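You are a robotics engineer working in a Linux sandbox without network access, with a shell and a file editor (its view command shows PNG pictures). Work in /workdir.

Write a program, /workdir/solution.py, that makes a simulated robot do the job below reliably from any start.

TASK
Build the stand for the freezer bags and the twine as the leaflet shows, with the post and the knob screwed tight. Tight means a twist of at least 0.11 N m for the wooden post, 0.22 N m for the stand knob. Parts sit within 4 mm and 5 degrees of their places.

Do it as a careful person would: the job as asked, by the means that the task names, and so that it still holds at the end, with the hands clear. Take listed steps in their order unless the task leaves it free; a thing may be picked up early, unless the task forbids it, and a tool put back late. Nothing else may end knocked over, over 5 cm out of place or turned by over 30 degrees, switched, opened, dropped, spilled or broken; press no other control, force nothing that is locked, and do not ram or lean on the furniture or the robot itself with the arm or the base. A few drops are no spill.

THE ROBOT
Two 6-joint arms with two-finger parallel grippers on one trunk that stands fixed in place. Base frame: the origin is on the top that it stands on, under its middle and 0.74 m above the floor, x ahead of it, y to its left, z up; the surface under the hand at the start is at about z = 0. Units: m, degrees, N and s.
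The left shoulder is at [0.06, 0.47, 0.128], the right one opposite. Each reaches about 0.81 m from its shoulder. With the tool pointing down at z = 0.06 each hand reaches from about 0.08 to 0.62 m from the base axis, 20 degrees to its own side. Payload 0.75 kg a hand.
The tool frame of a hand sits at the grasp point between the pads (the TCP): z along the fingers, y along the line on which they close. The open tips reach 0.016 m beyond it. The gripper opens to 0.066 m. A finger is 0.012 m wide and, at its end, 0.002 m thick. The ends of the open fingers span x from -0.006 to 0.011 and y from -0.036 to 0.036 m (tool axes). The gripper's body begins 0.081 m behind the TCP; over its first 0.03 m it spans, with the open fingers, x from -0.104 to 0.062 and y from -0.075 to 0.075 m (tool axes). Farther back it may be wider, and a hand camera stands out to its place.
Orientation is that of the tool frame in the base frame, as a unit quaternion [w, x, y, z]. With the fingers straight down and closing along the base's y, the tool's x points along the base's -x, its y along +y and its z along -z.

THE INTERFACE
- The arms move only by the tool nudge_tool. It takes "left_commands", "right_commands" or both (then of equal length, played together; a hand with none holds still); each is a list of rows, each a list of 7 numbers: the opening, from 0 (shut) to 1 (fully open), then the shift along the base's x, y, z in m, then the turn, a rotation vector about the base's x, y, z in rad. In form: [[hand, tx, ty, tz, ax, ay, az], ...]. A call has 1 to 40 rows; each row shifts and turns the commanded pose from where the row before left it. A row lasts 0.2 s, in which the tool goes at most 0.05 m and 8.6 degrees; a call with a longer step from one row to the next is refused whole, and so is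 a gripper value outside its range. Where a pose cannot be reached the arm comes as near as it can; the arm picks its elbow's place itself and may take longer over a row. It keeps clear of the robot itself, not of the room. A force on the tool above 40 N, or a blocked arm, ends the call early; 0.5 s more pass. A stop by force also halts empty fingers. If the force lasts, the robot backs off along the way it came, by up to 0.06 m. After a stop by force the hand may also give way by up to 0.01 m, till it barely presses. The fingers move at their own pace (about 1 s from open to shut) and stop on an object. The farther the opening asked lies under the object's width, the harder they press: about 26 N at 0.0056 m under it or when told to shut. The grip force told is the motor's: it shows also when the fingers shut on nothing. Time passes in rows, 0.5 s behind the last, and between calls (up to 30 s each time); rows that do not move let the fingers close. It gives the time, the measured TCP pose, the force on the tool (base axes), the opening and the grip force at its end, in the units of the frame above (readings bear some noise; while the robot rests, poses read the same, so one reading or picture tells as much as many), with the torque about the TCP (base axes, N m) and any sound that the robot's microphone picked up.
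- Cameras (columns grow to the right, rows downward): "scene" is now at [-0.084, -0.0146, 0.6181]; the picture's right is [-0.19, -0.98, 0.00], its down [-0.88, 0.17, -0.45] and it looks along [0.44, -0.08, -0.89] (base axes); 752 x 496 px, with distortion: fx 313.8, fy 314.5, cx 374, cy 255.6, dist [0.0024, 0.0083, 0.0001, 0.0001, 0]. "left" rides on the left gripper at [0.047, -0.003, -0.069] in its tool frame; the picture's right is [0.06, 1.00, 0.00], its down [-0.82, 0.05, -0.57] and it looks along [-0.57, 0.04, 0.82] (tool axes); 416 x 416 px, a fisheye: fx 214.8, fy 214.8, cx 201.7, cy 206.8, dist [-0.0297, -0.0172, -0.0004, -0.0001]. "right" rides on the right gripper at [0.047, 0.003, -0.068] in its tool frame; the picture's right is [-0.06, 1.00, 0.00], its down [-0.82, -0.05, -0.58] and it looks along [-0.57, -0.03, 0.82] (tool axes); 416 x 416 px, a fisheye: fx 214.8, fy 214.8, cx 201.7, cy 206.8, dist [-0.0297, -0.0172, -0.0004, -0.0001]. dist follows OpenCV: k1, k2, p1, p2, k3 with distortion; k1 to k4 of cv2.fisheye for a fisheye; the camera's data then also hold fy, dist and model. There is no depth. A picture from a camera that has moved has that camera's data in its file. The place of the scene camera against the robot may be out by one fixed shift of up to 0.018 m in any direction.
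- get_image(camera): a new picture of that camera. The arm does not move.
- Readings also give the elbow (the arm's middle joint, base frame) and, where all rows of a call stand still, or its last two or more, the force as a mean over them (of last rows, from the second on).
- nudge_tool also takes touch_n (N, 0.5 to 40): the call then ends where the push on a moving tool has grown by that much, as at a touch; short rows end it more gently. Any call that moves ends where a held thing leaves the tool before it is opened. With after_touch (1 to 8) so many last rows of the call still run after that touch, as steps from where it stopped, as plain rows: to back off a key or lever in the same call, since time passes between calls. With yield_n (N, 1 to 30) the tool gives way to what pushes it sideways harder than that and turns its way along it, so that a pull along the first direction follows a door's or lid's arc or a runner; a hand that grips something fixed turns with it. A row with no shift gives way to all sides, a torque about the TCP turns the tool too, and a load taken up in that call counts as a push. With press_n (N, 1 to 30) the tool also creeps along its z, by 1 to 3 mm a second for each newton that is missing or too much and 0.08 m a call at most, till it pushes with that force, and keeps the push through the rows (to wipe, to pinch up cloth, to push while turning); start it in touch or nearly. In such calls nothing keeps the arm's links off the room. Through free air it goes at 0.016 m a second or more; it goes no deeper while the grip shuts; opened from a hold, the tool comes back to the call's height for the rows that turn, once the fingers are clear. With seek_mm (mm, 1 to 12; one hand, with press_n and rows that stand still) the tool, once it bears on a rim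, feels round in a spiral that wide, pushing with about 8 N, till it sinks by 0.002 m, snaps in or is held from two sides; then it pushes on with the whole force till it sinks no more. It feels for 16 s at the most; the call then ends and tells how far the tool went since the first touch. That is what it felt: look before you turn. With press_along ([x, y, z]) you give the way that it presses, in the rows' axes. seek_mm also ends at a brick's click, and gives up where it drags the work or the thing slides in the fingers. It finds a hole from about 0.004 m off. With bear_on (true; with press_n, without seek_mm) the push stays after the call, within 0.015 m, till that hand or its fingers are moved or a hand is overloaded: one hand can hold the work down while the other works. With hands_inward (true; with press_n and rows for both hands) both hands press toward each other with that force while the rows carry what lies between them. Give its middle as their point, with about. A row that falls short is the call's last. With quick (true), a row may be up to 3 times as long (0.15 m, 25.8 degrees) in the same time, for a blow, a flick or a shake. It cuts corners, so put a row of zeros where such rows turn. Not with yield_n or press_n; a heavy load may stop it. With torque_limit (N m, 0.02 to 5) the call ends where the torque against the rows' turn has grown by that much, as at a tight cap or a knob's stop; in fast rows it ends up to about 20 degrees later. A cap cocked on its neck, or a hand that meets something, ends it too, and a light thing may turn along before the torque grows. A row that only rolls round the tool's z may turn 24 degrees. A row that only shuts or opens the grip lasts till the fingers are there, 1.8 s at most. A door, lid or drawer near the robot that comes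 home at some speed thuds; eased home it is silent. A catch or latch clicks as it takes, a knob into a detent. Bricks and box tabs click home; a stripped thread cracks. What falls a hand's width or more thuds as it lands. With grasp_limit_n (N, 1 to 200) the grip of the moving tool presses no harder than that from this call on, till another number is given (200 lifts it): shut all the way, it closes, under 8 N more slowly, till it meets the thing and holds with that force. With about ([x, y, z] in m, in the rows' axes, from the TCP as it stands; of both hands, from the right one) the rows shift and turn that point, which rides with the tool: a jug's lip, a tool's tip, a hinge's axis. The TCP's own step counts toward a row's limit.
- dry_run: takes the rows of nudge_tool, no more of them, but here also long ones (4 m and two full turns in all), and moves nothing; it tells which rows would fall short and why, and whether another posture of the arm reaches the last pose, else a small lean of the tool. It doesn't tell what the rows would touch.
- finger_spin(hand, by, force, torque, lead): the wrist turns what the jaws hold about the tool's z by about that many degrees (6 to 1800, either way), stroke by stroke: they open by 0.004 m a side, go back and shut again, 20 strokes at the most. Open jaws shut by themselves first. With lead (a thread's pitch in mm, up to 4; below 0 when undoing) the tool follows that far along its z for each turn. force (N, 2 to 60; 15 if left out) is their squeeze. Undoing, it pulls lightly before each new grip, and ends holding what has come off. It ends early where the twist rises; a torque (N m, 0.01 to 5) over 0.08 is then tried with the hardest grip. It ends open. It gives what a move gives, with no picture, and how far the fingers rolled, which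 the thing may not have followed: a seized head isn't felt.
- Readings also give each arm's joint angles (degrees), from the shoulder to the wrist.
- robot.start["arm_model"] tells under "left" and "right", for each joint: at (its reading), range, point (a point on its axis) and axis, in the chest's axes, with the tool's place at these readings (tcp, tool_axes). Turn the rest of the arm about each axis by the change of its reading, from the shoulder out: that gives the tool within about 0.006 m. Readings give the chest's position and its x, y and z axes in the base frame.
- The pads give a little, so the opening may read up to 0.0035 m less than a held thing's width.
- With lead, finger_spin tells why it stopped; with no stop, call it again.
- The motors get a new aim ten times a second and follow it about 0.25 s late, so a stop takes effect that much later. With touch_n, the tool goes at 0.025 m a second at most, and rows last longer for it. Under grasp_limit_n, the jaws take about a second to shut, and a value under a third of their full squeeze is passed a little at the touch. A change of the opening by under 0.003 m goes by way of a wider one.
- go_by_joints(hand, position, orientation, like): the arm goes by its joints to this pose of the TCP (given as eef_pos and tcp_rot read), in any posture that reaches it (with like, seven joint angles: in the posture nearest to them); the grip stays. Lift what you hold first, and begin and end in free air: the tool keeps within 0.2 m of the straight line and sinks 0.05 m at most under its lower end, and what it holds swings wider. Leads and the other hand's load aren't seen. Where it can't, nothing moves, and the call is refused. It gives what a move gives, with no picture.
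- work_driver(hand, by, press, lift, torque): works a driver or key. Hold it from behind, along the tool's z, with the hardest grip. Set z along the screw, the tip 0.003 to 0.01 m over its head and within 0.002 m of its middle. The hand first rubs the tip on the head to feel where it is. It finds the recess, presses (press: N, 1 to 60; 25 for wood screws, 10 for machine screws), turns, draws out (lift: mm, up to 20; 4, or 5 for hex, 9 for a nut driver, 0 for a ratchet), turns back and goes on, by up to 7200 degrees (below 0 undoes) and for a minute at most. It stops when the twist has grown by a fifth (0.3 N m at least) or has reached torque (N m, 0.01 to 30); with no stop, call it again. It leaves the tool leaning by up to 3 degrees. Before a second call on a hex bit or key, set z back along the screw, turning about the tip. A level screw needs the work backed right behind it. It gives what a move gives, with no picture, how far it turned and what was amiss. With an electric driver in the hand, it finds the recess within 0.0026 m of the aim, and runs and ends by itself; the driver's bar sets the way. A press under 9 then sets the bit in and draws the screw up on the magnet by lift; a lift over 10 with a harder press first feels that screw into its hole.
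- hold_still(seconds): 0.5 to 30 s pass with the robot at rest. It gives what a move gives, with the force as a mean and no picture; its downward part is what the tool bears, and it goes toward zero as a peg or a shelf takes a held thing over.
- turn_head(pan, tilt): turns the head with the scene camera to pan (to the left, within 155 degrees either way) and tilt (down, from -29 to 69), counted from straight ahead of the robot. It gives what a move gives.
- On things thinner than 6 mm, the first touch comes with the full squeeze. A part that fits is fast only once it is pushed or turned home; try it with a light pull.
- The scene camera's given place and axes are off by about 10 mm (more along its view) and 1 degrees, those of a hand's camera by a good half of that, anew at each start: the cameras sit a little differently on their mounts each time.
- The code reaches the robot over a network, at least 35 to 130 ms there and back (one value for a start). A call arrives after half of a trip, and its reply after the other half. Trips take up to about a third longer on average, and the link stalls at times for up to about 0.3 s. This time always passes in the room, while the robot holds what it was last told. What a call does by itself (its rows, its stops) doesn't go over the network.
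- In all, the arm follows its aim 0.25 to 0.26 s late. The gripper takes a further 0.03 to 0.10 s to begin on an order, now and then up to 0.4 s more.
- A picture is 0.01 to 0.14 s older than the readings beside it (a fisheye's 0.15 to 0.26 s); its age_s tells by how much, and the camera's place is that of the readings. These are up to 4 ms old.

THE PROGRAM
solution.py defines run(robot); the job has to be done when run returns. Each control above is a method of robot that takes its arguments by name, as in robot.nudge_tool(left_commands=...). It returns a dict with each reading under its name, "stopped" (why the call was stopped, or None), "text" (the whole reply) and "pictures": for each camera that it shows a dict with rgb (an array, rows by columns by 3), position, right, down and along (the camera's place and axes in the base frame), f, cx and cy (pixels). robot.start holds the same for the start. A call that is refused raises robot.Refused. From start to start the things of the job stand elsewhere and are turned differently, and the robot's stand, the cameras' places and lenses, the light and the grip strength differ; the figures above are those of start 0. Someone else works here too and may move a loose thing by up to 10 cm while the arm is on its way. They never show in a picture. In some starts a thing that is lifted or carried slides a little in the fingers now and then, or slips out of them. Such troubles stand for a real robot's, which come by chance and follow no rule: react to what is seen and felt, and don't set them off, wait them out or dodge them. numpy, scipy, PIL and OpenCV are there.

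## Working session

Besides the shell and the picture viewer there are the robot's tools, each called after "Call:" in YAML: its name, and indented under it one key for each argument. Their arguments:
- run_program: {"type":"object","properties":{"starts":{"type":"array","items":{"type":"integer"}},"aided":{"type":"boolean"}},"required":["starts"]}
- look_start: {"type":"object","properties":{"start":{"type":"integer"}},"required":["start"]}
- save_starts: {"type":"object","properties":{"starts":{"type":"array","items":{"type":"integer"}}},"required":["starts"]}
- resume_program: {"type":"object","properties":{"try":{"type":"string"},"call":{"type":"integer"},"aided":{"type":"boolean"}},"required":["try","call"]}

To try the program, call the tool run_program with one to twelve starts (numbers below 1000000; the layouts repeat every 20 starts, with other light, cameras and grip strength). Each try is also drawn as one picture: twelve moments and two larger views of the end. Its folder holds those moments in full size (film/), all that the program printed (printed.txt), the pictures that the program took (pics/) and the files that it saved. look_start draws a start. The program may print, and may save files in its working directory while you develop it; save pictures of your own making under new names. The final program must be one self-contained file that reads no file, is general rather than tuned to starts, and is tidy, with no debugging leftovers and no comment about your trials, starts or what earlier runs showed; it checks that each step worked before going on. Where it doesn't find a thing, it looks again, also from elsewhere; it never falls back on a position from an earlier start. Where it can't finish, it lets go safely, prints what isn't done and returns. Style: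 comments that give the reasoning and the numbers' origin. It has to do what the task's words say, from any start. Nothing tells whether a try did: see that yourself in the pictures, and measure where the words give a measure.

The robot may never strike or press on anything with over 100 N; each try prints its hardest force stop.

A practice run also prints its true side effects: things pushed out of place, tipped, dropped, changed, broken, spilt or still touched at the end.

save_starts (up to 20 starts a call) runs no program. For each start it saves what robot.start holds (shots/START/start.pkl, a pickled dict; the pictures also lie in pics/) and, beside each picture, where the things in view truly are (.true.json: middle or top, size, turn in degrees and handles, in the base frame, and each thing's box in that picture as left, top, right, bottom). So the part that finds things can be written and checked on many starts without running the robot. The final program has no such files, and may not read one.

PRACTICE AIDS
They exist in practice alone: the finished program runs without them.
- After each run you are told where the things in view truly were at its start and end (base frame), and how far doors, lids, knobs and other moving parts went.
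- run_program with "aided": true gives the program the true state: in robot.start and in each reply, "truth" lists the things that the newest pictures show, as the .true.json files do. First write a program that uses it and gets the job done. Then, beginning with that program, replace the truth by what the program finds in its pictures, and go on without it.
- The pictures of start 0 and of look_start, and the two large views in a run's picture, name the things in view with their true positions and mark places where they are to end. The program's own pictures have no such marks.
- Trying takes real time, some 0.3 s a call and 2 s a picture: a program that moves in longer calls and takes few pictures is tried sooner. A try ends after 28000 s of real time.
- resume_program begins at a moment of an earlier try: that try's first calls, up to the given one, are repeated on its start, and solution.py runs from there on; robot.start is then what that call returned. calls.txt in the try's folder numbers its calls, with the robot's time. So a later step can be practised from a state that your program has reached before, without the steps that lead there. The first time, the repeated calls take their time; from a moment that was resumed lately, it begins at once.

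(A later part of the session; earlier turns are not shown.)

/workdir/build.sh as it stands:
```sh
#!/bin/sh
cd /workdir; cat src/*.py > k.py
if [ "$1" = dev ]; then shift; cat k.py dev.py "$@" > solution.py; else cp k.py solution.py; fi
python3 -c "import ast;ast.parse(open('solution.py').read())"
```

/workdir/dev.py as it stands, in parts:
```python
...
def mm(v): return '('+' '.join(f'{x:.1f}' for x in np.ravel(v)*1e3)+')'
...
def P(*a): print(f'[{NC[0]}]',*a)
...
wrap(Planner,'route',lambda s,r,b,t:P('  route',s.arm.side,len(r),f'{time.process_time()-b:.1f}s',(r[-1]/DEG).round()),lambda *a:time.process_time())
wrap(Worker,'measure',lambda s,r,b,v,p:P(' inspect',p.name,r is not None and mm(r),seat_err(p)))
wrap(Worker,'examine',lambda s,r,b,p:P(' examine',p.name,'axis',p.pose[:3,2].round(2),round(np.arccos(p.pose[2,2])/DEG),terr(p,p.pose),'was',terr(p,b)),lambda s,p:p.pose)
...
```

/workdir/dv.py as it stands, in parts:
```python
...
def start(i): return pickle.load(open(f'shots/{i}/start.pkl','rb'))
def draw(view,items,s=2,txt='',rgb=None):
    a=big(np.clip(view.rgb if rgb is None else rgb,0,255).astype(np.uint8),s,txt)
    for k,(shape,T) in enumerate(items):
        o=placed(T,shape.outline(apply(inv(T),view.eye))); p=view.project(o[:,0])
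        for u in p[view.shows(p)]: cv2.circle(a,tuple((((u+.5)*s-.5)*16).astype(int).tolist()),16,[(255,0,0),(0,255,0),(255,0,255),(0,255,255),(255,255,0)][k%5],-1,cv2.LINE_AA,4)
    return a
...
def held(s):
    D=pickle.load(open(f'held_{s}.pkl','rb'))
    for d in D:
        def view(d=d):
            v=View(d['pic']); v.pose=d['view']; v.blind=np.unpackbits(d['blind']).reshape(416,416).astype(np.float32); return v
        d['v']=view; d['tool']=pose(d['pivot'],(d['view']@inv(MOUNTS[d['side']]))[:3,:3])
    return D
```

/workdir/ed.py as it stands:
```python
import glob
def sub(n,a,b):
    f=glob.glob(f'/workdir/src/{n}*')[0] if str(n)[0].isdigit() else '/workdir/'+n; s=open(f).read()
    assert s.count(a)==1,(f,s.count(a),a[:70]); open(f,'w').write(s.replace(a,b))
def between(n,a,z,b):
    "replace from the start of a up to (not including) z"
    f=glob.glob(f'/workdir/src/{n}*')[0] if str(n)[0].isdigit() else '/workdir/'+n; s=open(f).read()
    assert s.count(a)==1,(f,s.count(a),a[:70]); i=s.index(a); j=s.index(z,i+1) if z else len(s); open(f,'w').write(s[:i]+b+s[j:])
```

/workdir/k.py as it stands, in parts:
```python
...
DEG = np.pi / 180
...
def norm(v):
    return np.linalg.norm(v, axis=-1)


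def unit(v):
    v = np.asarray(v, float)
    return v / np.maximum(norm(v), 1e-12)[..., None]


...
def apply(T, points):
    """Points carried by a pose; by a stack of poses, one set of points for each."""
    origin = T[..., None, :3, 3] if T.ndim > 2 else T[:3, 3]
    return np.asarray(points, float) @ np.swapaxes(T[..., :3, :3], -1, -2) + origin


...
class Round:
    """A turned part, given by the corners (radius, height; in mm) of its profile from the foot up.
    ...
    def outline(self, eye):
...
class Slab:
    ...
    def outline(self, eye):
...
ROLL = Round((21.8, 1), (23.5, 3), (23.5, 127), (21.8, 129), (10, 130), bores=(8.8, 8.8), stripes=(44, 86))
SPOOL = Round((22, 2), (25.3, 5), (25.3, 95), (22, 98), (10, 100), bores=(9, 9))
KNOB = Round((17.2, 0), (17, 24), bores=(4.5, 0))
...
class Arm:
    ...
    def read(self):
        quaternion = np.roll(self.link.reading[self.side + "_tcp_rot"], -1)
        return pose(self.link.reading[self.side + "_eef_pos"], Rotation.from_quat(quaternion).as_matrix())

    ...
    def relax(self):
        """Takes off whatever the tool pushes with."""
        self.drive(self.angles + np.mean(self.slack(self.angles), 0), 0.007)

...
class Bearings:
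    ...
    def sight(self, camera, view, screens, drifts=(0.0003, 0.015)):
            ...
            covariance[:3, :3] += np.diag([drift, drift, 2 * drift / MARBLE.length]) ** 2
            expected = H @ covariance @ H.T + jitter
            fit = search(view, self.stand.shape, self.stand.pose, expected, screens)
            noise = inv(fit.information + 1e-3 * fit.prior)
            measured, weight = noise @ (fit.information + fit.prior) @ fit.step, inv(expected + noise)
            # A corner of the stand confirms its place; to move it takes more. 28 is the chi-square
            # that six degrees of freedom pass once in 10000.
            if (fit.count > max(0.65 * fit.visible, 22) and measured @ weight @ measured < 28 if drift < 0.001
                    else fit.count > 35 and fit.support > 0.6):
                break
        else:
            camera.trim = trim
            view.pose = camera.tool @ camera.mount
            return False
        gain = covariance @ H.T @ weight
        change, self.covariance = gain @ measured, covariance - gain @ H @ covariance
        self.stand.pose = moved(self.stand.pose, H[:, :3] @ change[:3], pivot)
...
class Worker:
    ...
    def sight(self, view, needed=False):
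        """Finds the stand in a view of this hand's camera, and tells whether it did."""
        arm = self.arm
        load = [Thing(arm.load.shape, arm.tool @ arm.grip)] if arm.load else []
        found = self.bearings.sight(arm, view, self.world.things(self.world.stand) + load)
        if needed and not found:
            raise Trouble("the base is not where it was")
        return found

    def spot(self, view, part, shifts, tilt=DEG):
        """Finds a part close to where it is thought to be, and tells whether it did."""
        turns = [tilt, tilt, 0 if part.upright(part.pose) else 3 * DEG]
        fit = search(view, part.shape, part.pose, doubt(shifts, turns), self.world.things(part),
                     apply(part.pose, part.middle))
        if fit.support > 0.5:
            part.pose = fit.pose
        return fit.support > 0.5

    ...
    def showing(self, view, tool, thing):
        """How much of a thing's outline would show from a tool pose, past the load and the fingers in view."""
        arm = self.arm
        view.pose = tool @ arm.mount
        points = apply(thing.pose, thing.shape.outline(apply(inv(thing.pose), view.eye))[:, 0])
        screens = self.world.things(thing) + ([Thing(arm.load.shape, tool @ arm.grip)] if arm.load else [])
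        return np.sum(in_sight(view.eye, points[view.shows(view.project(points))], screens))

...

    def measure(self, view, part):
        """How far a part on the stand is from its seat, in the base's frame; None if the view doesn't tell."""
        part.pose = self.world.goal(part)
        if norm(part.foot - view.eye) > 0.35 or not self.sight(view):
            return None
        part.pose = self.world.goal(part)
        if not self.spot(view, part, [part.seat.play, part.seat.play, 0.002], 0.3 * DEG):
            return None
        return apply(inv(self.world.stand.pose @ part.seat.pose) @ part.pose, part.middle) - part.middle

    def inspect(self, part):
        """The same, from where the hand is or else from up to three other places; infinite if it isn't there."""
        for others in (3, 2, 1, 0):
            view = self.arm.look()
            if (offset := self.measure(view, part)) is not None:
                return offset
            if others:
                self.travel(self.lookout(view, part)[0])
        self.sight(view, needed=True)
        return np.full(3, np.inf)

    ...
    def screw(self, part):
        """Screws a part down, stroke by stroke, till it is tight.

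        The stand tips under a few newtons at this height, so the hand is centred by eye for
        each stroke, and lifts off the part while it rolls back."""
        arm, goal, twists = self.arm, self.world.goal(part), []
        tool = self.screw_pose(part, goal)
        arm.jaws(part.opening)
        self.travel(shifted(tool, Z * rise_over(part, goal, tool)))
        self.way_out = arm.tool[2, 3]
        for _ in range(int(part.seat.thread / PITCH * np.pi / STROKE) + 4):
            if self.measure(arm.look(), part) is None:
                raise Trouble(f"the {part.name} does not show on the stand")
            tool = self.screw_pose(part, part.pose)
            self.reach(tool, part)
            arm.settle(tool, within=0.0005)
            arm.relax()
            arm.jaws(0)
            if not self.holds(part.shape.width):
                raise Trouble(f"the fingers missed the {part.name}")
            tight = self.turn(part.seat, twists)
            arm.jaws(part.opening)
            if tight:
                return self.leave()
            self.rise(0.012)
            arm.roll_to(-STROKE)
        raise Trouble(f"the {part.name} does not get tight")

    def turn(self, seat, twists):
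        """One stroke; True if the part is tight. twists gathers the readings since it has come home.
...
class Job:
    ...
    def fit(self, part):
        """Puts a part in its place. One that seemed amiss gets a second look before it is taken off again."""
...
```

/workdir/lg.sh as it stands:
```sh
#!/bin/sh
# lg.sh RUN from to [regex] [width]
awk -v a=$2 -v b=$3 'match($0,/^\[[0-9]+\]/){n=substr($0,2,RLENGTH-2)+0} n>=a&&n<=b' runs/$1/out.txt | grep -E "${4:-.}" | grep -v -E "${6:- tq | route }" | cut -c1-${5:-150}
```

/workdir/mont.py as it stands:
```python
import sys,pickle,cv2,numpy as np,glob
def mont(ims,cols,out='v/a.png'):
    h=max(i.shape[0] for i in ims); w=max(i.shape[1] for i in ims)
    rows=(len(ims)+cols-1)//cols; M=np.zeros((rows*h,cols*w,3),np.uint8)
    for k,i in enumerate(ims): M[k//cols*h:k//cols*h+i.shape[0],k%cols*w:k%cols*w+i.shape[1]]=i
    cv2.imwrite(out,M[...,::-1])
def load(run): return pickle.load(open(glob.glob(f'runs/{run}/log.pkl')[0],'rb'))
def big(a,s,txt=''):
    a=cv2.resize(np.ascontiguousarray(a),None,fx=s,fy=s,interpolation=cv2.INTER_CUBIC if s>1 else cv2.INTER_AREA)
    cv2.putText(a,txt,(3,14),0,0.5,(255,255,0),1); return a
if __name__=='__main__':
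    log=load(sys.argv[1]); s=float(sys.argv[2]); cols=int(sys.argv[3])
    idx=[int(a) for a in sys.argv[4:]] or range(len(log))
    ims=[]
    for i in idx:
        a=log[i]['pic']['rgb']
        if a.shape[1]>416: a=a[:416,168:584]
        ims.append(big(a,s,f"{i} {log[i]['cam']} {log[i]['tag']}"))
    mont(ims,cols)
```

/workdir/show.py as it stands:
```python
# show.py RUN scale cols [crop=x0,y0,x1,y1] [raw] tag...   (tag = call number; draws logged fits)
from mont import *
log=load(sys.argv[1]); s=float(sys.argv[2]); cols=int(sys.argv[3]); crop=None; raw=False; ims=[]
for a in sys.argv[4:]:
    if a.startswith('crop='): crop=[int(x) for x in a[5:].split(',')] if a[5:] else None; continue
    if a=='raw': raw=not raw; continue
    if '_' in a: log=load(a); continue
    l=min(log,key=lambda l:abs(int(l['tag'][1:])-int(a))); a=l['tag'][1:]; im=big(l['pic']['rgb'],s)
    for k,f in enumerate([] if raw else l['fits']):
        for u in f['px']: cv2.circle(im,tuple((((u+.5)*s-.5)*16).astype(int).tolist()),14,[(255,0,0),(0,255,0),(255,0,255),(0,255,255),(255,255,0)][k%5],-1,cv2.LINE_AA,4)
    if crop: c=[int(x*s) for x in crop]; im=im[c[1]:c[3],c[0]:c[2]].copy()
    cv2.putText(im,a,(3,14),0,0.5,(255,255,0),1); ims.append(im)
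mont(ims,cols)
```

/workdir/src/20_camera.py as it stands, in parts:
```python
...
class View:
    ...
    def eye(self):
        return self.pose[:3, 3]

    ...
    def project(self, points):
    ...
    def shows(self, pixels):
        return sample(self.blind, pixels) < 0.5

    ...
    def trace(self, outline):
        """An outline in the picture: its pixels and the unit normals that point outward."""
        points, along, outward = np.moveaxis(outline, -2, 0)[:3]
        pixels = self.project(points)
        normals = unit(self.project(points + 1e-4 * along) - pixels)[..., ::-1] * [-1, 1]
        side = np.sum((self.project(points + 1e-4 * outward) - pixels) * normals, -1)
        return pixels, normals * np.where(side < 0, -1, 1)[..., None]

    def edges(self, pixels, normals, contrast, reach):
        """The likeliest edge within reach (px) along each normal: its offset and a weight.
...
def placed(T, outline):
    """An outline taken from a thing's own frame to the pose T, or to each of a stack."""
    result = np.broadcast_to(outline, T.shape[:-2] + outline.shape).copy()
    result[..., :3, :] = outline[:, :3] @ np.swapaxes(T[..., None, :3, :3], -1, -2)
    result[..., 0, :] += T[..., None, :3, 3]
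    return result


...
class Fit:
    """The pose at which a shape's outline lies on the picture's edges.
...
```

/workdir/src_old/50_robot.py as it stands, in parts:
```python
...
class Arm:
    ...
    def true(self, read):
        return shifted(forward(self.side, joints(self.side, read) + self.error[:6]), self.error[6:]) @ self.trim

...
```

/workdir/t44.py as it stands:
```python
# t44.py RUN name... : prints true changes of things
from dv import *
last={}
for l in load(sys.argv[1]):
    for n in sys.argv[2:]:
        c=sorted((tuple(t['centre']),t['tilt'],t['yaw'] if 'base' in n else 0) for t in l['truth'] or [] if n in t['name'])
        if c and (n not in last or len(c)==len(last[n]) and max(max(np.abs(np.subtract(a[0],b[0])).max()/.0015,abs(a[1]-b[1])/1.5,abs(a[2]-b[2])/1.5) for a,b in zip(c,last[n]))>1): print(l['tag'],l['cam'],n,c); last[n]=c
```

```bash
cd /workdir; cat > t75.py <<'E'
import glob,re,collections,numpy as np
S=collections.defaultdict(list)
for d in sorted(glob.glob('runs/04[0-9]_start*')):
    try: L=open(d+'/out.txt').read().splitlines()
    except: continue
    for i,l in enumerate(L[:-1]):
        m=re.match(r'\[(\d+)\]  spot ([a-z ]+) (\S+):(\d+) .*err\((\S+) (\S+) (\S+)\)',l)
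        if m: S[m[2],'inspect' in L[i+1],np.linalg.norm(np.array(m.groups()[4:],float))<12].append(float(m[3]))
for k in sorted(S): print(k,len(S[k]),np.sort(S[k])[:12] if k[2] else np.sort(S[k])[::-1][:12])
E
python3 t75.py; ./lg.sh 046_start214 560 625 "load|sight|glide|inspect|spot|Trying|==|plan|SLIDE" 170; python3 t44.py 046_start214 spool
```

```text
('bag roll', False, np.True_) 80 [0.73 0.77 0.79 0.81 0.81 0.83 0.83 0.84 0.84 0.85 0.85 0.86]
('bag roll', True, np.True_) 59 [0.73 0.74 0.76 0.76 0.77 0.77 0.77 0.77 0.78 0.79 0.81 0.81]
('knob', False, np.False_) 2 [0.18 0.14]
('knob', False, np.True_) 72 [0.66 0.71 0.72 0.72 0.72 0.75 0.76 0.76 0.77 0.79 0.79 0.8 ]
('knob', True, np.True_) 364 [0.61 0.67 0.68 0.68 0.69 0.7  0.7  0.71 0.71 0.72 0.72 0.72]
('post', False, np.True_) 88 [0.82 0.85 0.85 0.85 0.86 0.87 0.87 0.87 0.87 0.87 0.87 0.87]
('post', True, np.True_) 350 [0.77 0.79 0.79 0.8  0.82 0.82 0.82 0.83 0.83 0.83 0.84 0.84]
('rod', False, np.False_) 9 [0.81 0.8  0.78 0.77 0.64 0.63 0.59 0.5  0.38]
('rod', False, np.True_) 213 [0.28 0.53 0.55 0.57 0.6  0.62 0.64 0.64 0.66 0.66 0.68 0.7 ]
('rod', True, np.False_) 4 [0.57 0.43 0.25 0.22]
('rod', True, np.True_) 86 [0.69 0.76 0.76 0.77 0.77 0.77 0.78 0.78 0.8  0.8  0.81 0.81]
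('twine spool', False, np.False_) 1 [0.27]
('twine spool', False, np.True_) 78 [0.79 0.8  0.82 0.83 0.83 0.83 0.83 0.83 0.83 0.83 0.83 0.84]
('twine spool', True, np.True_) 52 [0.4  0.4  0.41 0.41 0.56 0.68 0.73 0.78 0.79 0.79 0.81 0.81]
('yoke', False, np.True_) 76 [0.87 0.89 0.91 0.92 0.92 0.93 0.93 0.93 0.93 0.93 0.94 0.94]
('yoke', True, np.True_) 36 [0.79 0.84 0.88 0.93 0.94 0.95 0.95 0.95 0.95 0.95 0.96 0.97]
[577]   glide True 12/12/0.4 12/13/0.1 12/12/0.3 12/14/0.9 12/13/1.0 12/12/0.9 10/11/0.7 5/5/0.8 3/3/0.8 3/3/0.3 F 1.5
[579]  load 0.74:51/0.84:57 w 0.0499 slid (0.0 -0.1 0.1) <0.8 1.2 -0.3> err(-1.9 3.7 1.0) tilt1 z0.033
[579]  sight left True 0.97:76 moved (-0.0 0.1) err(-1.1 1.8 0.0) tilt0 z0.0 trim (0.1 0.1 0.3) <-0.1 0.1 -0.0>
[580]   glide True 3/4/1.3 F -1.5
[595]  sight left True 0.94:104 moved (0.2 -0.1) err(-0.9 1.7 0.0) tilt0 z0.0 trim (-0.2 -0.2 -0.4) <-0.1 0.1 0.0>
[595]  spot twine spool 0.86:65 moved (2.0 -3.3 1.3) <-0.0 0.0> err(-0.6 1.9 1.3) tilt0 z0.026
[595]  inspect twine spool (-3.4 1.9 1.3) true(-3.2 -1.7)
Trying again, since the twine spool does not sit right
[600]  sight head True 0.92:90 moved (-0.0 0.0) err(-1.0 1.7 0.0) tilt0 z0.0 trim (0.0 -0.0 0.0) <0.0 -0.0 0.0>
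[602]  inspect twine spool False true(-3.2 -1.7)
[605]  sight left True 0.89:139 moved (-0.4 0.1) err(-1.4 1.8 0.0) tilt0 z0.0 trim (-0.1 -0.2 0.1) <0.2 0.1 -0.1>
[605]  spot twine spool 0.68:56 moved (1.1 -0.5 0.3) <0.2 0.0> err(-2.0 4.8 0.3) tilt0 z0.026
[605]  inspect twine spool (-1.2 -0.1 0.3) true(-3.2 -1.7)
[605] == add yoke t 679.1
[609]  sight head True 0.95:97 moved (-0.1 0.0) err(-1.4 1.8 0.0) tilt0 z0.0 trim (0.0 -0.1 0.0) <-0.0 -0.0 0.0>
[609]  plan seating 13.7 right grasp (-6.5 0.0 11.3) lean -46
[613]  spot yoke 1.00:114 moved (-2.0 -1.8 -3.0) <0.1 0.1> err(-4.6 -0.6 -3.0) tilt0 z0.016
[623]  spot yoke 0.98:112 moved (0.1 0.0 -0.1) <0.1 0.1> err(-4.5 -0.6 -3.2) tilt0 z0.016
c6 left spool [((0.377, -0.017, 0.05), 0, 0)]
c545 left spool [((0.378, -0.018, 0.093), 0, 0)]
c550 left spool [((0.143, 0.045, 0.247), 0, 0)]
c555 left spool [((0.144, 0.092, 0.247), 0, 0)]
c579 left spool [((0.144, 0.091, 0.084), 1, 0)]
c595 left spool [((0.146, 0.089, 0.076), 0, 0)]
```

```bash
cd /workdir; cat t13.py; python3 t13.py 046_start214 578 594; sed -n '580,595p' runs/046_start214/calls.txt | cut -c1-120; python3 show.py 046_start214 1.3 3 579 595 605; grep -h "inspect \(bag\|twine\)" runs/04[3-6]*/out.txt | sed -E 's/.*true\((.*) (.*)\)/\1 \2/' | awk 'NF==2{printf "%.1f\n", sqrt($1*$1+$2*$2)}' | sort -n | tr '\n' ' '
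```

```text
from dv import *
L=pickle.load(open(f'runs/{sys.argv[1]}/lags.pkl','rb')); last=0
f=lambda v:' '.join(f'{x:.1f}' for x in v)
for l in L:
    if not int(sys.argv[2])<=l['n']<=int(sys.argv[3]): continue
    if l['n']>last+1: print('--',l['side'],l['load'],dg(l['q']).round())
    print(l['n'],'want',f(l['step'][:3]*1e3),'did',f(l['did'][:3]*1e3),'lead',f((l['cmd']-l['q'])[:5]/DEG),'dq',f((l['q']-lq)[:5]/DEG) if l['n']==last+1 else '','F',l['F']); last=l['n']; lq=l['q']
-- left twine spool [-77.  -1. 116.  -1.  49.  -3.]
580 want 1.0 -1.0 -3.0 did 0.8 -0.3 -3.9 lead -0.1 -1.4 -0.2 0.2 -0.2 dq  F [1.3, -5.1, -1.5]
581 want 0.5 -0.9 -0.0 did 0.7 -1.8 0.8 lead -0.0 -1.4 0.1 -0.0 -0.4 dq -0.3 -0.1 0.0 0.6 -0.4 F [1.1, -4.7, -1.1]
582 want -0.1 0.5 -0.6 did 0.0 1.3 -0.5 lead 0.1 -1.4 -0.0 -0.2 -0.4 dq 0.1 -0.2 0.3 -0.0 -0.2 F [1.5, -5.4, -1.0]
583 want -0.1 -0.5 -0.2 did -0.1 -1.9 0.1 lead 0.1 -0.2 -0.9 -0.1 -0.1 dq 0.0 0.0 0.1 -0.2 -0.5 F [-1.3, 4.0, -1.4]
584 want 0.0 1.0 -0.3 did 0.2 0.0 -0.3 lead -0.0 -0.2 -0.9 -0.0 0.3 dq -0.1 0.1 -0.1 0.2 0.1 F [-0.7, 1.2, -1.1]
585 want -0.1 1.0 -0.1 did -0.5 1.1 -0.3 lead 0.1 -1.3 -0.2 -0.1 0.3 dq 0.0 0.0 -0.0 -0.1 0.2 F [1.6, -4.7, -1.5]
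-- left None [-77.  -2. 116.  -1.  49.  -3.]
587 want 0.0 0.0 3.0 did 0.0 1.2 2.6 lead 0.1 -1.4 -0.8 -0.1 0.1 dq  F [0.0, -0.1, -2.8]
588 want -0.0 -0.9 3.0 did 0.4 -1.3 3.1 lead -0.1 -1.6 -0.6 -0.1 -0.1 dq 0.0 -0.0 -0.6 0.0 0.5 F [0.2, -1.1, -2.9]
589 want -0.3 0.1 3.0 did -1.1 -0.0 4.4 lead 0.0 -1.3 -1.0 -0.2 0.2 dq -0.2 -0.6 -0.1 0.0 0.2 F [0.1, 0.5, -2.2]
590 want 0.4 0.1 5.0 did 0.0 0.1 5.3 lead 0.2 -1.1 -1.2 -0.3 0.6 dq -0.0 -0.5 -0.5 -0.0 0.8 F [-0.5, -1.3, -3.7]
591 want 0.4 0.0 7.7 did 0.0 0.2 8.7 lead 0.3 -1.0 -1.3 -0.5 0.7 dq -0.0 -0.6 -1.0 0.0 1.7 F [-0.5, -0.9, -3.0]
592 want 0.4 -0.1 12.0 did 0.3 0.5 13.6 lead 0.1 -1.1 -1.2 0.1 0.4 dq 0.4 -0.8 -1.9 -0.8 2.9 F [-1.0, -0.8, -2.7]
593 want 0.2 -0.5 11.0 did 0.2 -0.8 12.2 lead -0.1 -1.2 -1.1 0.2 0.3 dq -0.1 -0.6 -1.8 0.2 2.2 F [0.7, -2.2, -2.9]
580 649.4 s nudge_tool
581 650.2 s nudge_tool
582 650.9 s nudge_tool
583 651.7 s nudge_tool
584 652.5 s nudge_tool
585 653.2 s nudge_tool
586 655.4 s nudge_tool
587 656.4 s nudge_tool
588 657.1 s nudge_tool
589 657.9 s nudge_tool
590 658.7 s nudge_tool
591 659.6 s nudge_tool
592 660.6 s nudge_tool
593 661.6 s nudge_tool
594 662.6 s hold_still
595 662.7 s get_image
0.0 0.0 0.1 0.2 0.4 0.4 0.4 0.4 0.4 0.4 0.5 0.5 0.5 0.5 0.6 0.7 0.7 0.8 0.8 0.8 0.8 0.9 0.9 1.0 1.0 1.0 1.0 1.1 1.2 1.2 1.3 1.3 1.3 1.3 1.3 1.4 1.4 1.4 1.4 1.4 1.6 1.8 1.8 1.9 1.9 1.9 2.0 2.0 2.1 2.1 2.2 2.5 3.1 3.5 3.6 3.6 3.6 11.2 11.2 11.2 11.2 11.2 11.2 
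```

View /workdir/v/a.png

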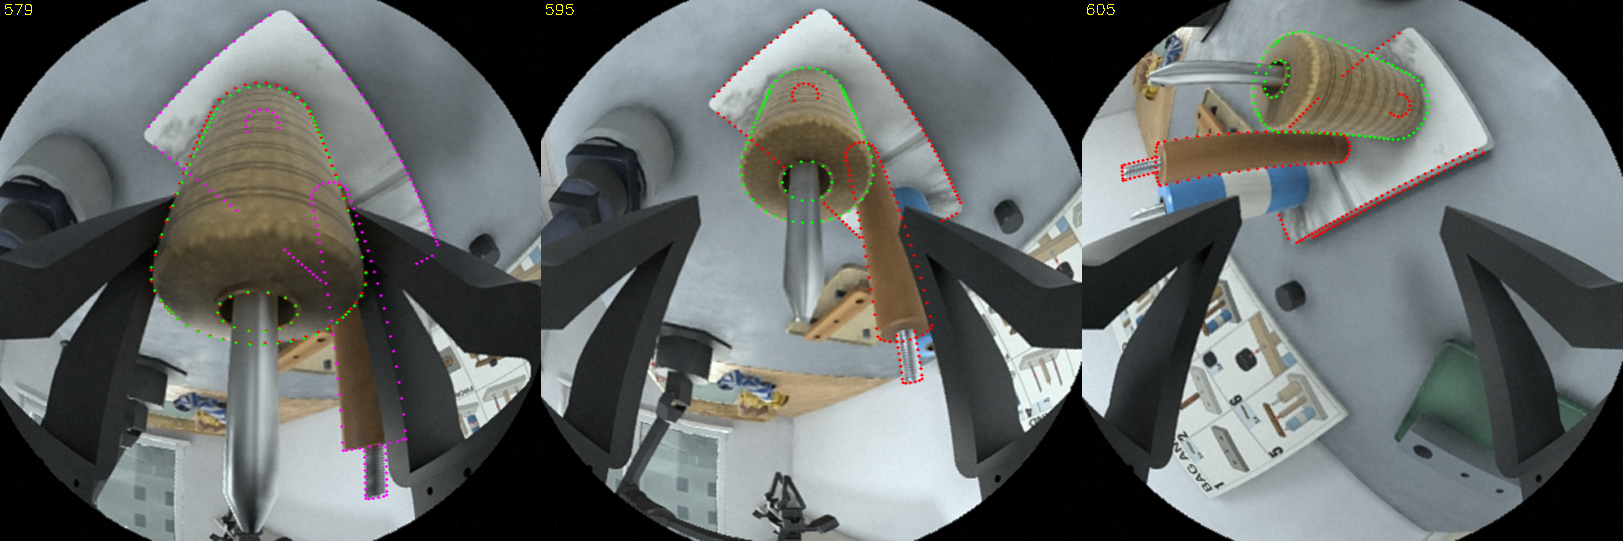

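```bash
cd /workdir; cat > t76.py <<'E'
# spot views dataset
from dv import *
import glob,collections,re
D=collections.defaultdict(list)
for d in sorted(glob.glob('runs/04[0356]_start*')):
    if d[-3:] in('217','219'): continue
    txt=open(d+'/out.txt').read(); ex={n:(t,i) for n,t,i in re.findall(r'\[(\d+)\]  spot .*tilt(\d+).*\n(?:.* inspect .*true\((.*)\))?',txt)}
    for l in load(d[5:]):
        n=l['tag'][1:]
        if n in ex and ex[n][0]=='0' and l['fits'][-1]['shape'] and l['fits'][-1]['shape'][0] in('ROLL','SPOOL'):
            f=l['fits'][-1]; D[f['shape'][0]].append(dict(run=d[5:],n=int(n),pic=l['pic'],view=f['view'],blind=np.packbits(f['blind']),guess=f['guess'],pose=f['pose'],pivot=f['pivot'],cov=f['cov'],side=l['cam'],support=f['support'],true=ex[n][1],truth=l['truth']))
for s in D: pickle.dump(D[s],open(f'held_spot{s}.pkl','wb')); print(s,len(D[s]))
E
python3 t76.py; cat > t77.py <<'E'
from dv import *
name=sys.argv[1]
D=[d for d in held(name) if norm(d['err'])<7 and d['tilt']<4][::6]+[d for d in held('spot'+name) if d['support']>.6][::3]
V=[d['v']() for d in D]
def make(p):
    R,a,r,b,c,bore=p; H=100 if name=='SPOOL' else 130
    return Round((r,b),(R,a),(R,H-a),(r,H-b),(bore+1,H-c),bores=(bore,bore),stripes=(44,86) if name=='ROLL' else ())
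def ev(p):
    s=make(p); t=[]
    for d,v in zip(D,V):
        f=Fit(v,s,d['pose'],d['cov'],d['pivot']); o=placed(f.pose,s.outline(apply(inv(f.pose),v.eye))); px,n=v.trace(o); off,w=v.edges(px,n,o[:,3],4); ok=v.shows(px)
        t.append((np.mean((w*np.exp(-(off/1.2)**2/2))[ok]),f.support))
    return np.mean(t,0)
p=np.array([25.3,5,22,2,0,9] if name=='SPOOL' else [23.5,3,21.8,1,0,8.8]); best=ev(p); print(p,best,flush=True)
for scale in (1,1,.5):
    for i,st in enumerate([.3,1.5,1.5,.8,.6,.4]):
        for sg in (1,-1):
            moved_=False
            while True:
                q=p.copy(); q[i]+=sg*st*scale
                if not(q[1]>q[3]>q[4]>=0 and q[2]<q[0]): break
                e=ev(q)
                if e[0]<=best[0]: break
                p,best,moved_=q,e,True
            if moved_: break
    print(p,best,flush=True)
E
export OMP_NUM_THREADS=1 OPENBLAS_NUM_THREADS=1; timeout 500 python3 t77.py ROLL > a.txt & timeout 500 python3 t77.py SPOOL; wait; cat a.txt; python3 -c "
import json;print([(t['name'],t.get('size')) for t in json.load(open(__import__('glob').glob('shots/0/pics/*scene*.true.json')[0]))])" | cut -c1-900
```

```text
ROLL 108
SPOOL 111
[25.3  5.  22.   2.   0.   9. ] [0.7401 0.8767]
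[25.9  5.  22.   2.   0.   8.6] [0.8305 0.9019]
[25.6  5.  22.   2.   0.   8.6] [0.8329 0.9056]
[25.75  5.   22.    2.    0.    8.6 ] [0.8386 0.9023]
[23.5  3.  21.8  1.   0.   8.8] [0.7621 0.9187]
[24.1  3.  21.8  1.   0.   8.8] [0.8494 0.923 ]
[24.1  3.  21.8  1.   0.   8.8] [0.8494 0.923 ]
[24.1   3.75 21.05  1.    0.    8.8 ] [0.8562 0.9165]Traceback (most recent call last):
  File "<string>", line 2, in <module>
    import json;print([(t['name'],t.get('size')) for t in json.load(open(__import__('glob').glob('shots/0/pics/*scene*.true.json')[0]))])
                        ~^^^^^^^^
TypeError: string indices must be integers, not 'str'
```

```bash
cd /workdir; cat > t78.py <<'E'
from dv import *
import collections,k
ims=[]
for name in ('SPOOL','spotSPOOL'):
    s=SPOOL; R=collections.defaultdict(list)
    for j,d in enumerate([d for d in held(name) if d['support']>.6][::3]):
        v=d['v'](); f=Fit(v,s,d['pose'],d['cov'],d['pivot']); eye=apply(inv(f.pose),v.eye); own=s.outline(eye); o=placed(f.pose,own); px,n=v.trace(o); off,w=v.edges(px,n,o[:,3],10); ok=v.shows(px)&(w>.5)
        off=off*norm(o[:,0]-v.eye)/215*1e3
        for a,b in zip(own[ok],off[ok]): R[(round(norm(a[0,:2])*1e3,1),round(a[0,2]*1e3) if abs(a[1,2])<.01 else -1,int(np.sign(np.round(unit(a[0,:2])@unit(eye[:2]))))) ].append(b)
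        if j%7==0: c=v.project(apply(f.pose,Z*.095)).astype(int)*2; ims.append(np.pad(draw(v,[(s,f.pose)],2),((200,200),(200,200),(0,0)))[c[1]+70:c[1]+330,c[0]:c[0]+400])
    for key in sorted(R):
        if len(R[key])>15: print(name,key,len(R[key]),np.percentile(R[key],[25,50,75]).round(2))
mont(ims[:16],4)
E
python3 t78.py
```

```text
SPOOL (np.float64(9.0), 100, -1) 242 [-0.44 -0.34 -0.14]
SPOOL (np.float64(9.0), 100, 0) 414 [-0.53 -0.35 -0.16]
SPOOL (np.float64(9.0), 100, 1) 274 [-0.29 -0.17  0.11]
SPOOL (np.float64(10.0), 100, -1) 32 [-0.44 -0.32 -0.25]
SPOOL (np.float64(22.0), 2, 1) 16 [-0.01  0.18  0.32]
SPOOL (np.float64(22.0), 98, -1) 640 [-0.82 -0.2   0.04]
SPOOL (np.float64(22.0), 98, 0) 254 [-0.18 -0.03  0.25]
SPOOL (np.float64(22.0), 98, 1) 132 [-0.21  0.09  0.2 ]
SPOOL (np.float64(22.5), -1, 0) 62 [-0.08  0.08  0.3 ]
SPOOL (np.float64(22.6), -1, 0) 34 [0.02 0.11 0.33]
SPOOL (np.float64(22.6), -1, 1) 18 [0.11 0.36 0.45]
SPOOL (np.float64(23.6), -1, 0) 22 [-0.01  0.12  0.41]
SPOOL (np.float64(23.7), -1, 0) 35 [-0.02  0.11  0.23]
SPOOL (np.float64(23.7), -1, 1) 24 [0.1  0.35 0.52]
SPOOL (np.float64(24.7), -1, 0) 16 [-0.08  0.08  0.38]
SPOOL (np.float64(24.7), -1, 1) 17 [0.3  0.36 0.43]
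SPOOL (np.float64(25.3), -1, 0) 1997 [-0.19  0.07  0.4 ]
SPOOL (np.float64(25.3), 5, 0) 132 [-0.53 -0.09  0.43]
SPOOL (np.float64(25.3), 5, 1) 965 [-0.66 -0.28  0.16]
SPOOL (np.float64(25.3), 95, 1) 26 [0.15 0.25 0.32]
spotSPOOL (np.float64(9.0), 100, -1) 124 [-0.52 -0.41 -0.18]
spotSPOOL (np.float64(9.0), 100, 0) 204 [-0.53 -0.41 -0.29]
spotSPOOL (np.float64(9.0), 100, 1) 136 [-0.39 -0.25 -0.12]
spotSPOOL (np.float64(22.0), 98, -1) 232 [-0.46 -0.17  0.21]
spotSPOOL (np.float64(22.0), 98, 0) 44 [-0.29 -0.15  0.01]
spotSPOOL (np.float64(22.0), 98, 1) 28 [-0.15 -0.02  0.07]
spotSPOOL (np.float64(22.5), -1, 0) 25 [-0.15  0.    0.09]
spotSPOOL (np.float64(23.7), -1, 0) 18 [-0.12  0.03  0.55]
spotSPOOL (np.float64(24.8), -1, 0) 18 [-0.23 -0.02  0.47]
spotSPOOL (np.float64(25.3), -1, 0) 1168 [-0.26 -0.02  0.33]
spotSPOOL (np.float64(25.3), 5, 0) 60 [-0.33  0.04  0.47]
spotSPOOL (np.float64(25.3), 5, 1) 403 [-0.87 -0.35  0.22]
spotSPOOL (np.float64(25.3), 95, -1) 129 [-0.38 -0.    0.49]
spotSPOOL (np.float64(25.3), 95, 0) 274 [-0.97 -0.37 -0.04]
```

View /workdir/v/a.png

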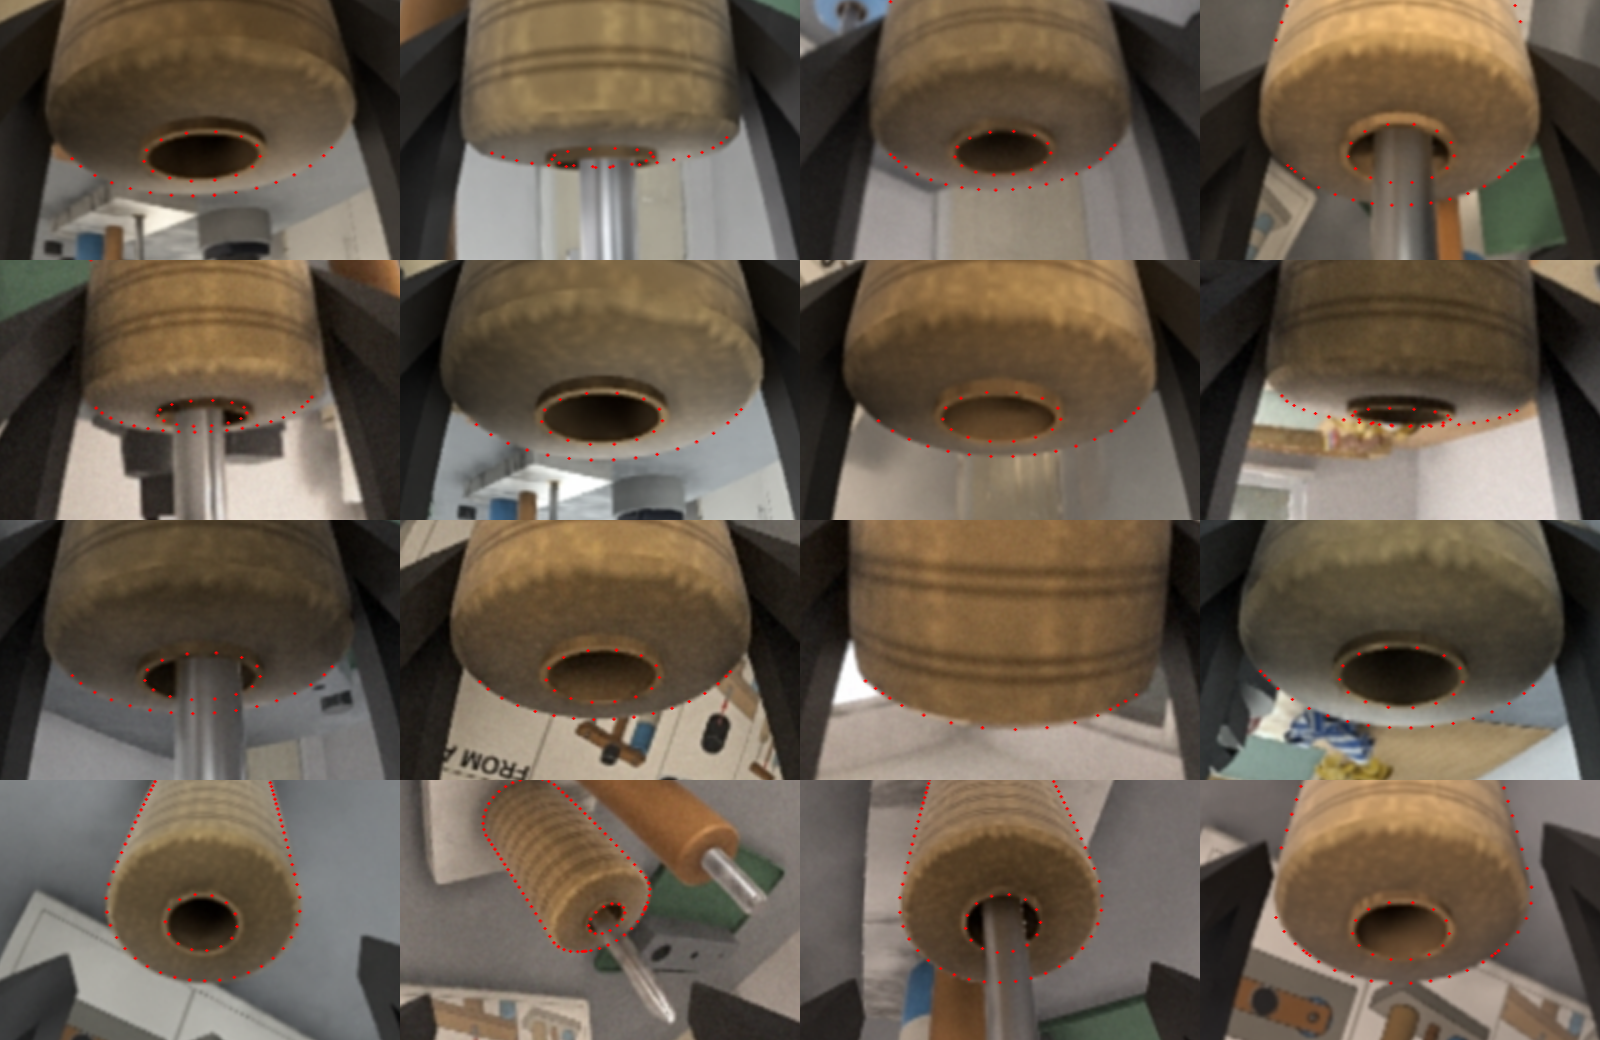

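```bash
cd /workdir; python3 - <<'E'
from ed import *
sub(30,"bores=(9, 9)","bores=(8.7, 8.7)")
sub(50,"fit.count > 35 and fit.support > 0.6)","fit.count > 35 and fit.support > 0.72)")
sub(70,'''        """Finds the stand in a view of this hand's camera, and tells whether it did."""''','''        """Finds the stand in a view of this hand's camera, and tells whether it did. In plain view it has to."""''')
sub(70,"        if needed and not found:\n","        if not found and (needed or self.showing(view, arm.tool, self.world.stand) > 60):\n")
sub(70,"def spot(self, view, part, shifts, tilt=DEG):","def spot(self, view, part, shifts, tilt=DEG, least=0.5):")
sub(70,'''        """Finds a part close to where it is thought to be, and tells whether it did."""''','''        """Finds a part close to where it is thought to be, and tells whether it did with the least support."""''')
sub(70,'''        if fit.support > 0.5:
            part.pose = fit.pose
        return fit.support > 0.5''','''        if fit.support > least:
            part.pose = fit.pose
        return fit.support > least''')
sub(70,"def measure(self, view, part):","def measure(self, view, part, least=0.5):")
sub(70,"0.002], 0.3 * DEG):","0.002], 0.3 * DEG, least):")
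sub(70,'''            if (offset := self.measure(view, part)) is not None:''','''            # Print behind an empty seat gets a support of up to 0.57, and a poor fit misleads by 2 mm.
            if (offset := self.measure(view, part, 0.7)) is not None:''')
E
grep -h "sight head True" runs/0[34]*/out.txt | sed -E 's/.*True ([0-9.]+):([0-9]+) moved \(([^ ]+) ([^ )]+).*/\1 \2 \3 \4/' | awk '$3*$3+$4*$4>4{print $1":"$2}' | sort | head -12 | tr '\n' ' '; echo; grep -h -m1 "sight head" runs/0[234]*/out.txt | awk '{print $5}' | sort | head -8 | tr '\n' ' '; echo; ./lg.sh 046_start216 670 960 "load|glide False|Trying|==|plan|SLIDE|KEY|turn|stopped" 200; grep -h "KEY" runs/04[3-6]*/out.txt | cut -c1-250 | head
```

```text
0.81:69 0.82:70 0.82:70 0.84:71 0.84:71 0.85:72 0.86:73 0.86:88 0.86:88 0.86:88 0.87:74 0.88:106 
0.45:54 0.47:56 0.78:66 0.79:67 0.81:69 0.82:70 0.82:70 0.84:102 
[677]   glide False 3/3/0.3 3/5/0.9 8/8/0.2 4/3/0.2 3/4/0.4 2/0/0.1 F 2.9
[679]  load 0.81:76/0.80:75 w 0.035 slid (-0.6 0.0 0.2) <0.1 0.2 0.0> err(1.0 1.6 0.8) tilt0 z0.166
[688] == add knob t 867.0
[693]  plan seating 8.8 left grasp (2.6 -0.7 20.6) lean -17
[721]  load 0.80:12/0.88:14 w 0.0334 slid (-0.6 -0.2 -1.0) <-0.0 0.2 -0.0> err(-2.4 1.3 -2.6) tilt0 z0.04
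[723]  SLIDE knob (2.3 3.8 3.3) tilt 13 0 w 0.0334 rows 17
[725]  load 0.88:28/0.87:13 w 0.0334 slid (-0.9 0.1 0.5) <0.1 -0.3 0.2> err(2.5 2.0 -0.6) tilt0 z0.205
[730]  load 0.84:27/0.94:29 w 0.0334 slid (0.8 0.4 -0.5) <-0.4 0.3 -0.2> err(1.4 0.0 -0.4) tilt0 z0.206
[742]   glide False 3/-0/0.5 3/5/0.5 3/1/0.5 2/0/0.3 F 0.0
[744]  load 0.92:15/0.84:28 w 0.0334 slid (-0.7 -0.4 0.5) <0.3 -0.1 0.1> err(2.0 1.0 -1.7) tilt0 z0.184
[769]  turn False (-0.5 0.2 205.3) F [-0.6, -0.1, -0.2]
[785]  turn False (-1.0 0.6 203.4) F [-1.3, -0.1, 0.1]
[810]  turn False (-0.2 0.1 203.3) F [-1.1, -2.3, 0.2]
[828]  turn False (-0.9 0.3 201.9) F [-0.1, 1.1, 0.4]
[844]  turn False (-1.0 0.4 201.7) F [0.7, 0.6, 0.0]
[860]  turn False (0.2 -0.2 197.6) F [1.0, 0.0, -0.9]
[885]  turn False (-0.3 0.4 200.3) F [0.2, 1.0, -0.1]
[926]  turn True (-0.6 -0.0 198.0) F [-0.4, -3.6, -2.3]
[927]   KEY right hand out of reach, approached as far as the arm can : row 1 (row 1: the arm can't take that pose from this posture; short by 0.0 m and 4.0 degrees)
Trying again, since the right arm stopped: right hand out of reach, approached as far as the arm can
[958]  turn True (-0.5 -0.4 198.2) F [1.0, 2.1, 0.5]
[576]   KEY heard : thud
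[927]   KEY right hand out of reach, approached as far as the arm can : row 1 (row 1: the arm can't take that pose from this posture; short by 0.0 m and 4.0 degrees)
```

```bash
cd /workdir; ./lg.sh 046_start216 915 930 "." 150 "xxxx" | cut -c1-100;  grep -l -E "^\[[0-9]\]  sight head (False|True 0.4)" runs/0[234]*/out.txt; grep -o '"range": [^]]*]' start0/*.json 2>/dev/null | head -7; python3 - <<'E'
import pickle
s=pickle.load(open('shots/0/start.pkl','rb')); print([j['range'] for j in s['arm_model']['right']['joints']] if 'joints' in s['arm_model']['right'] else s['arm_model']['right'].keys())
E
```

```text
[915]   tq 0.074 lag <0.6> <-15.6> [-145.0, -36.0, 27.0]
[916]   tq 0.053 lag <0.5> <-3.5> [-145.0, -36.0, 15.0]
[917]   tq 0.044 lag <0.4> <8.6> [-145.0, -36.0, 3.0]
[918]   tq 0.064 lag <0.4> <20.5> [-145.0, -36.0, -9.0]
[919]   tq 0.154 lag <0.9> <32.0> [-145.0, -36.0, -20.0]
[920]   tq 0.184 lag <1.2> <35.8> [-145.0, -36.0, -24.0]
[921]   tq 0.214 lag <1.6> <39.4> [-145.0, -36.0, -27.0]
[922]   tq 0.283 lag <2.0> <43.0> [-145.0, -36.0, -30.0]
[923]   tq 0.323 lag <2.6> <46.4> [-145.0, -36.0, -33.0]
[924]   tq 0.412 lag <2.9> <50.1> [-145.0, -36.0, -36.0]
[925]   tq 0.451 lag <3.4> <53.6> [-145.0, -36.0, -38.0]
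[926]   tq 0.541 lag <3.5> <57.5> [-145.0, -36.0, -41.0]
[926]  turn True (-0.6 -0.0 198.0) F [-0.4, -3.6, -2.3]
[927]   KEY right hand out of reach, approached as far as the arm can : row 1 (row 1: the arm can't 
Trying again, since the right arm stopped: right hand out of reach, approached as far as the arm can
dict_keys(['at', 'range', 'point', 'axis', 'slides', 'tcp', 'tool_axes'])
```

```bash
cd /workdir; python3 - <<'E'
from ed import *
sub(70,'''            tight = self.turn(part.seat, twists)
            arm.jaws''','''            tight = self.turn(part.seat, twists)
            if twists:
                arm.relax()
            arm.jaws''')
sub('dev.py',"lambda s,r,b,v,p:P(' inspect'","lambda s,r,b,v,p,*a:P(' inspect'")
E
./build.sh dev
```

```text
(no output)
```

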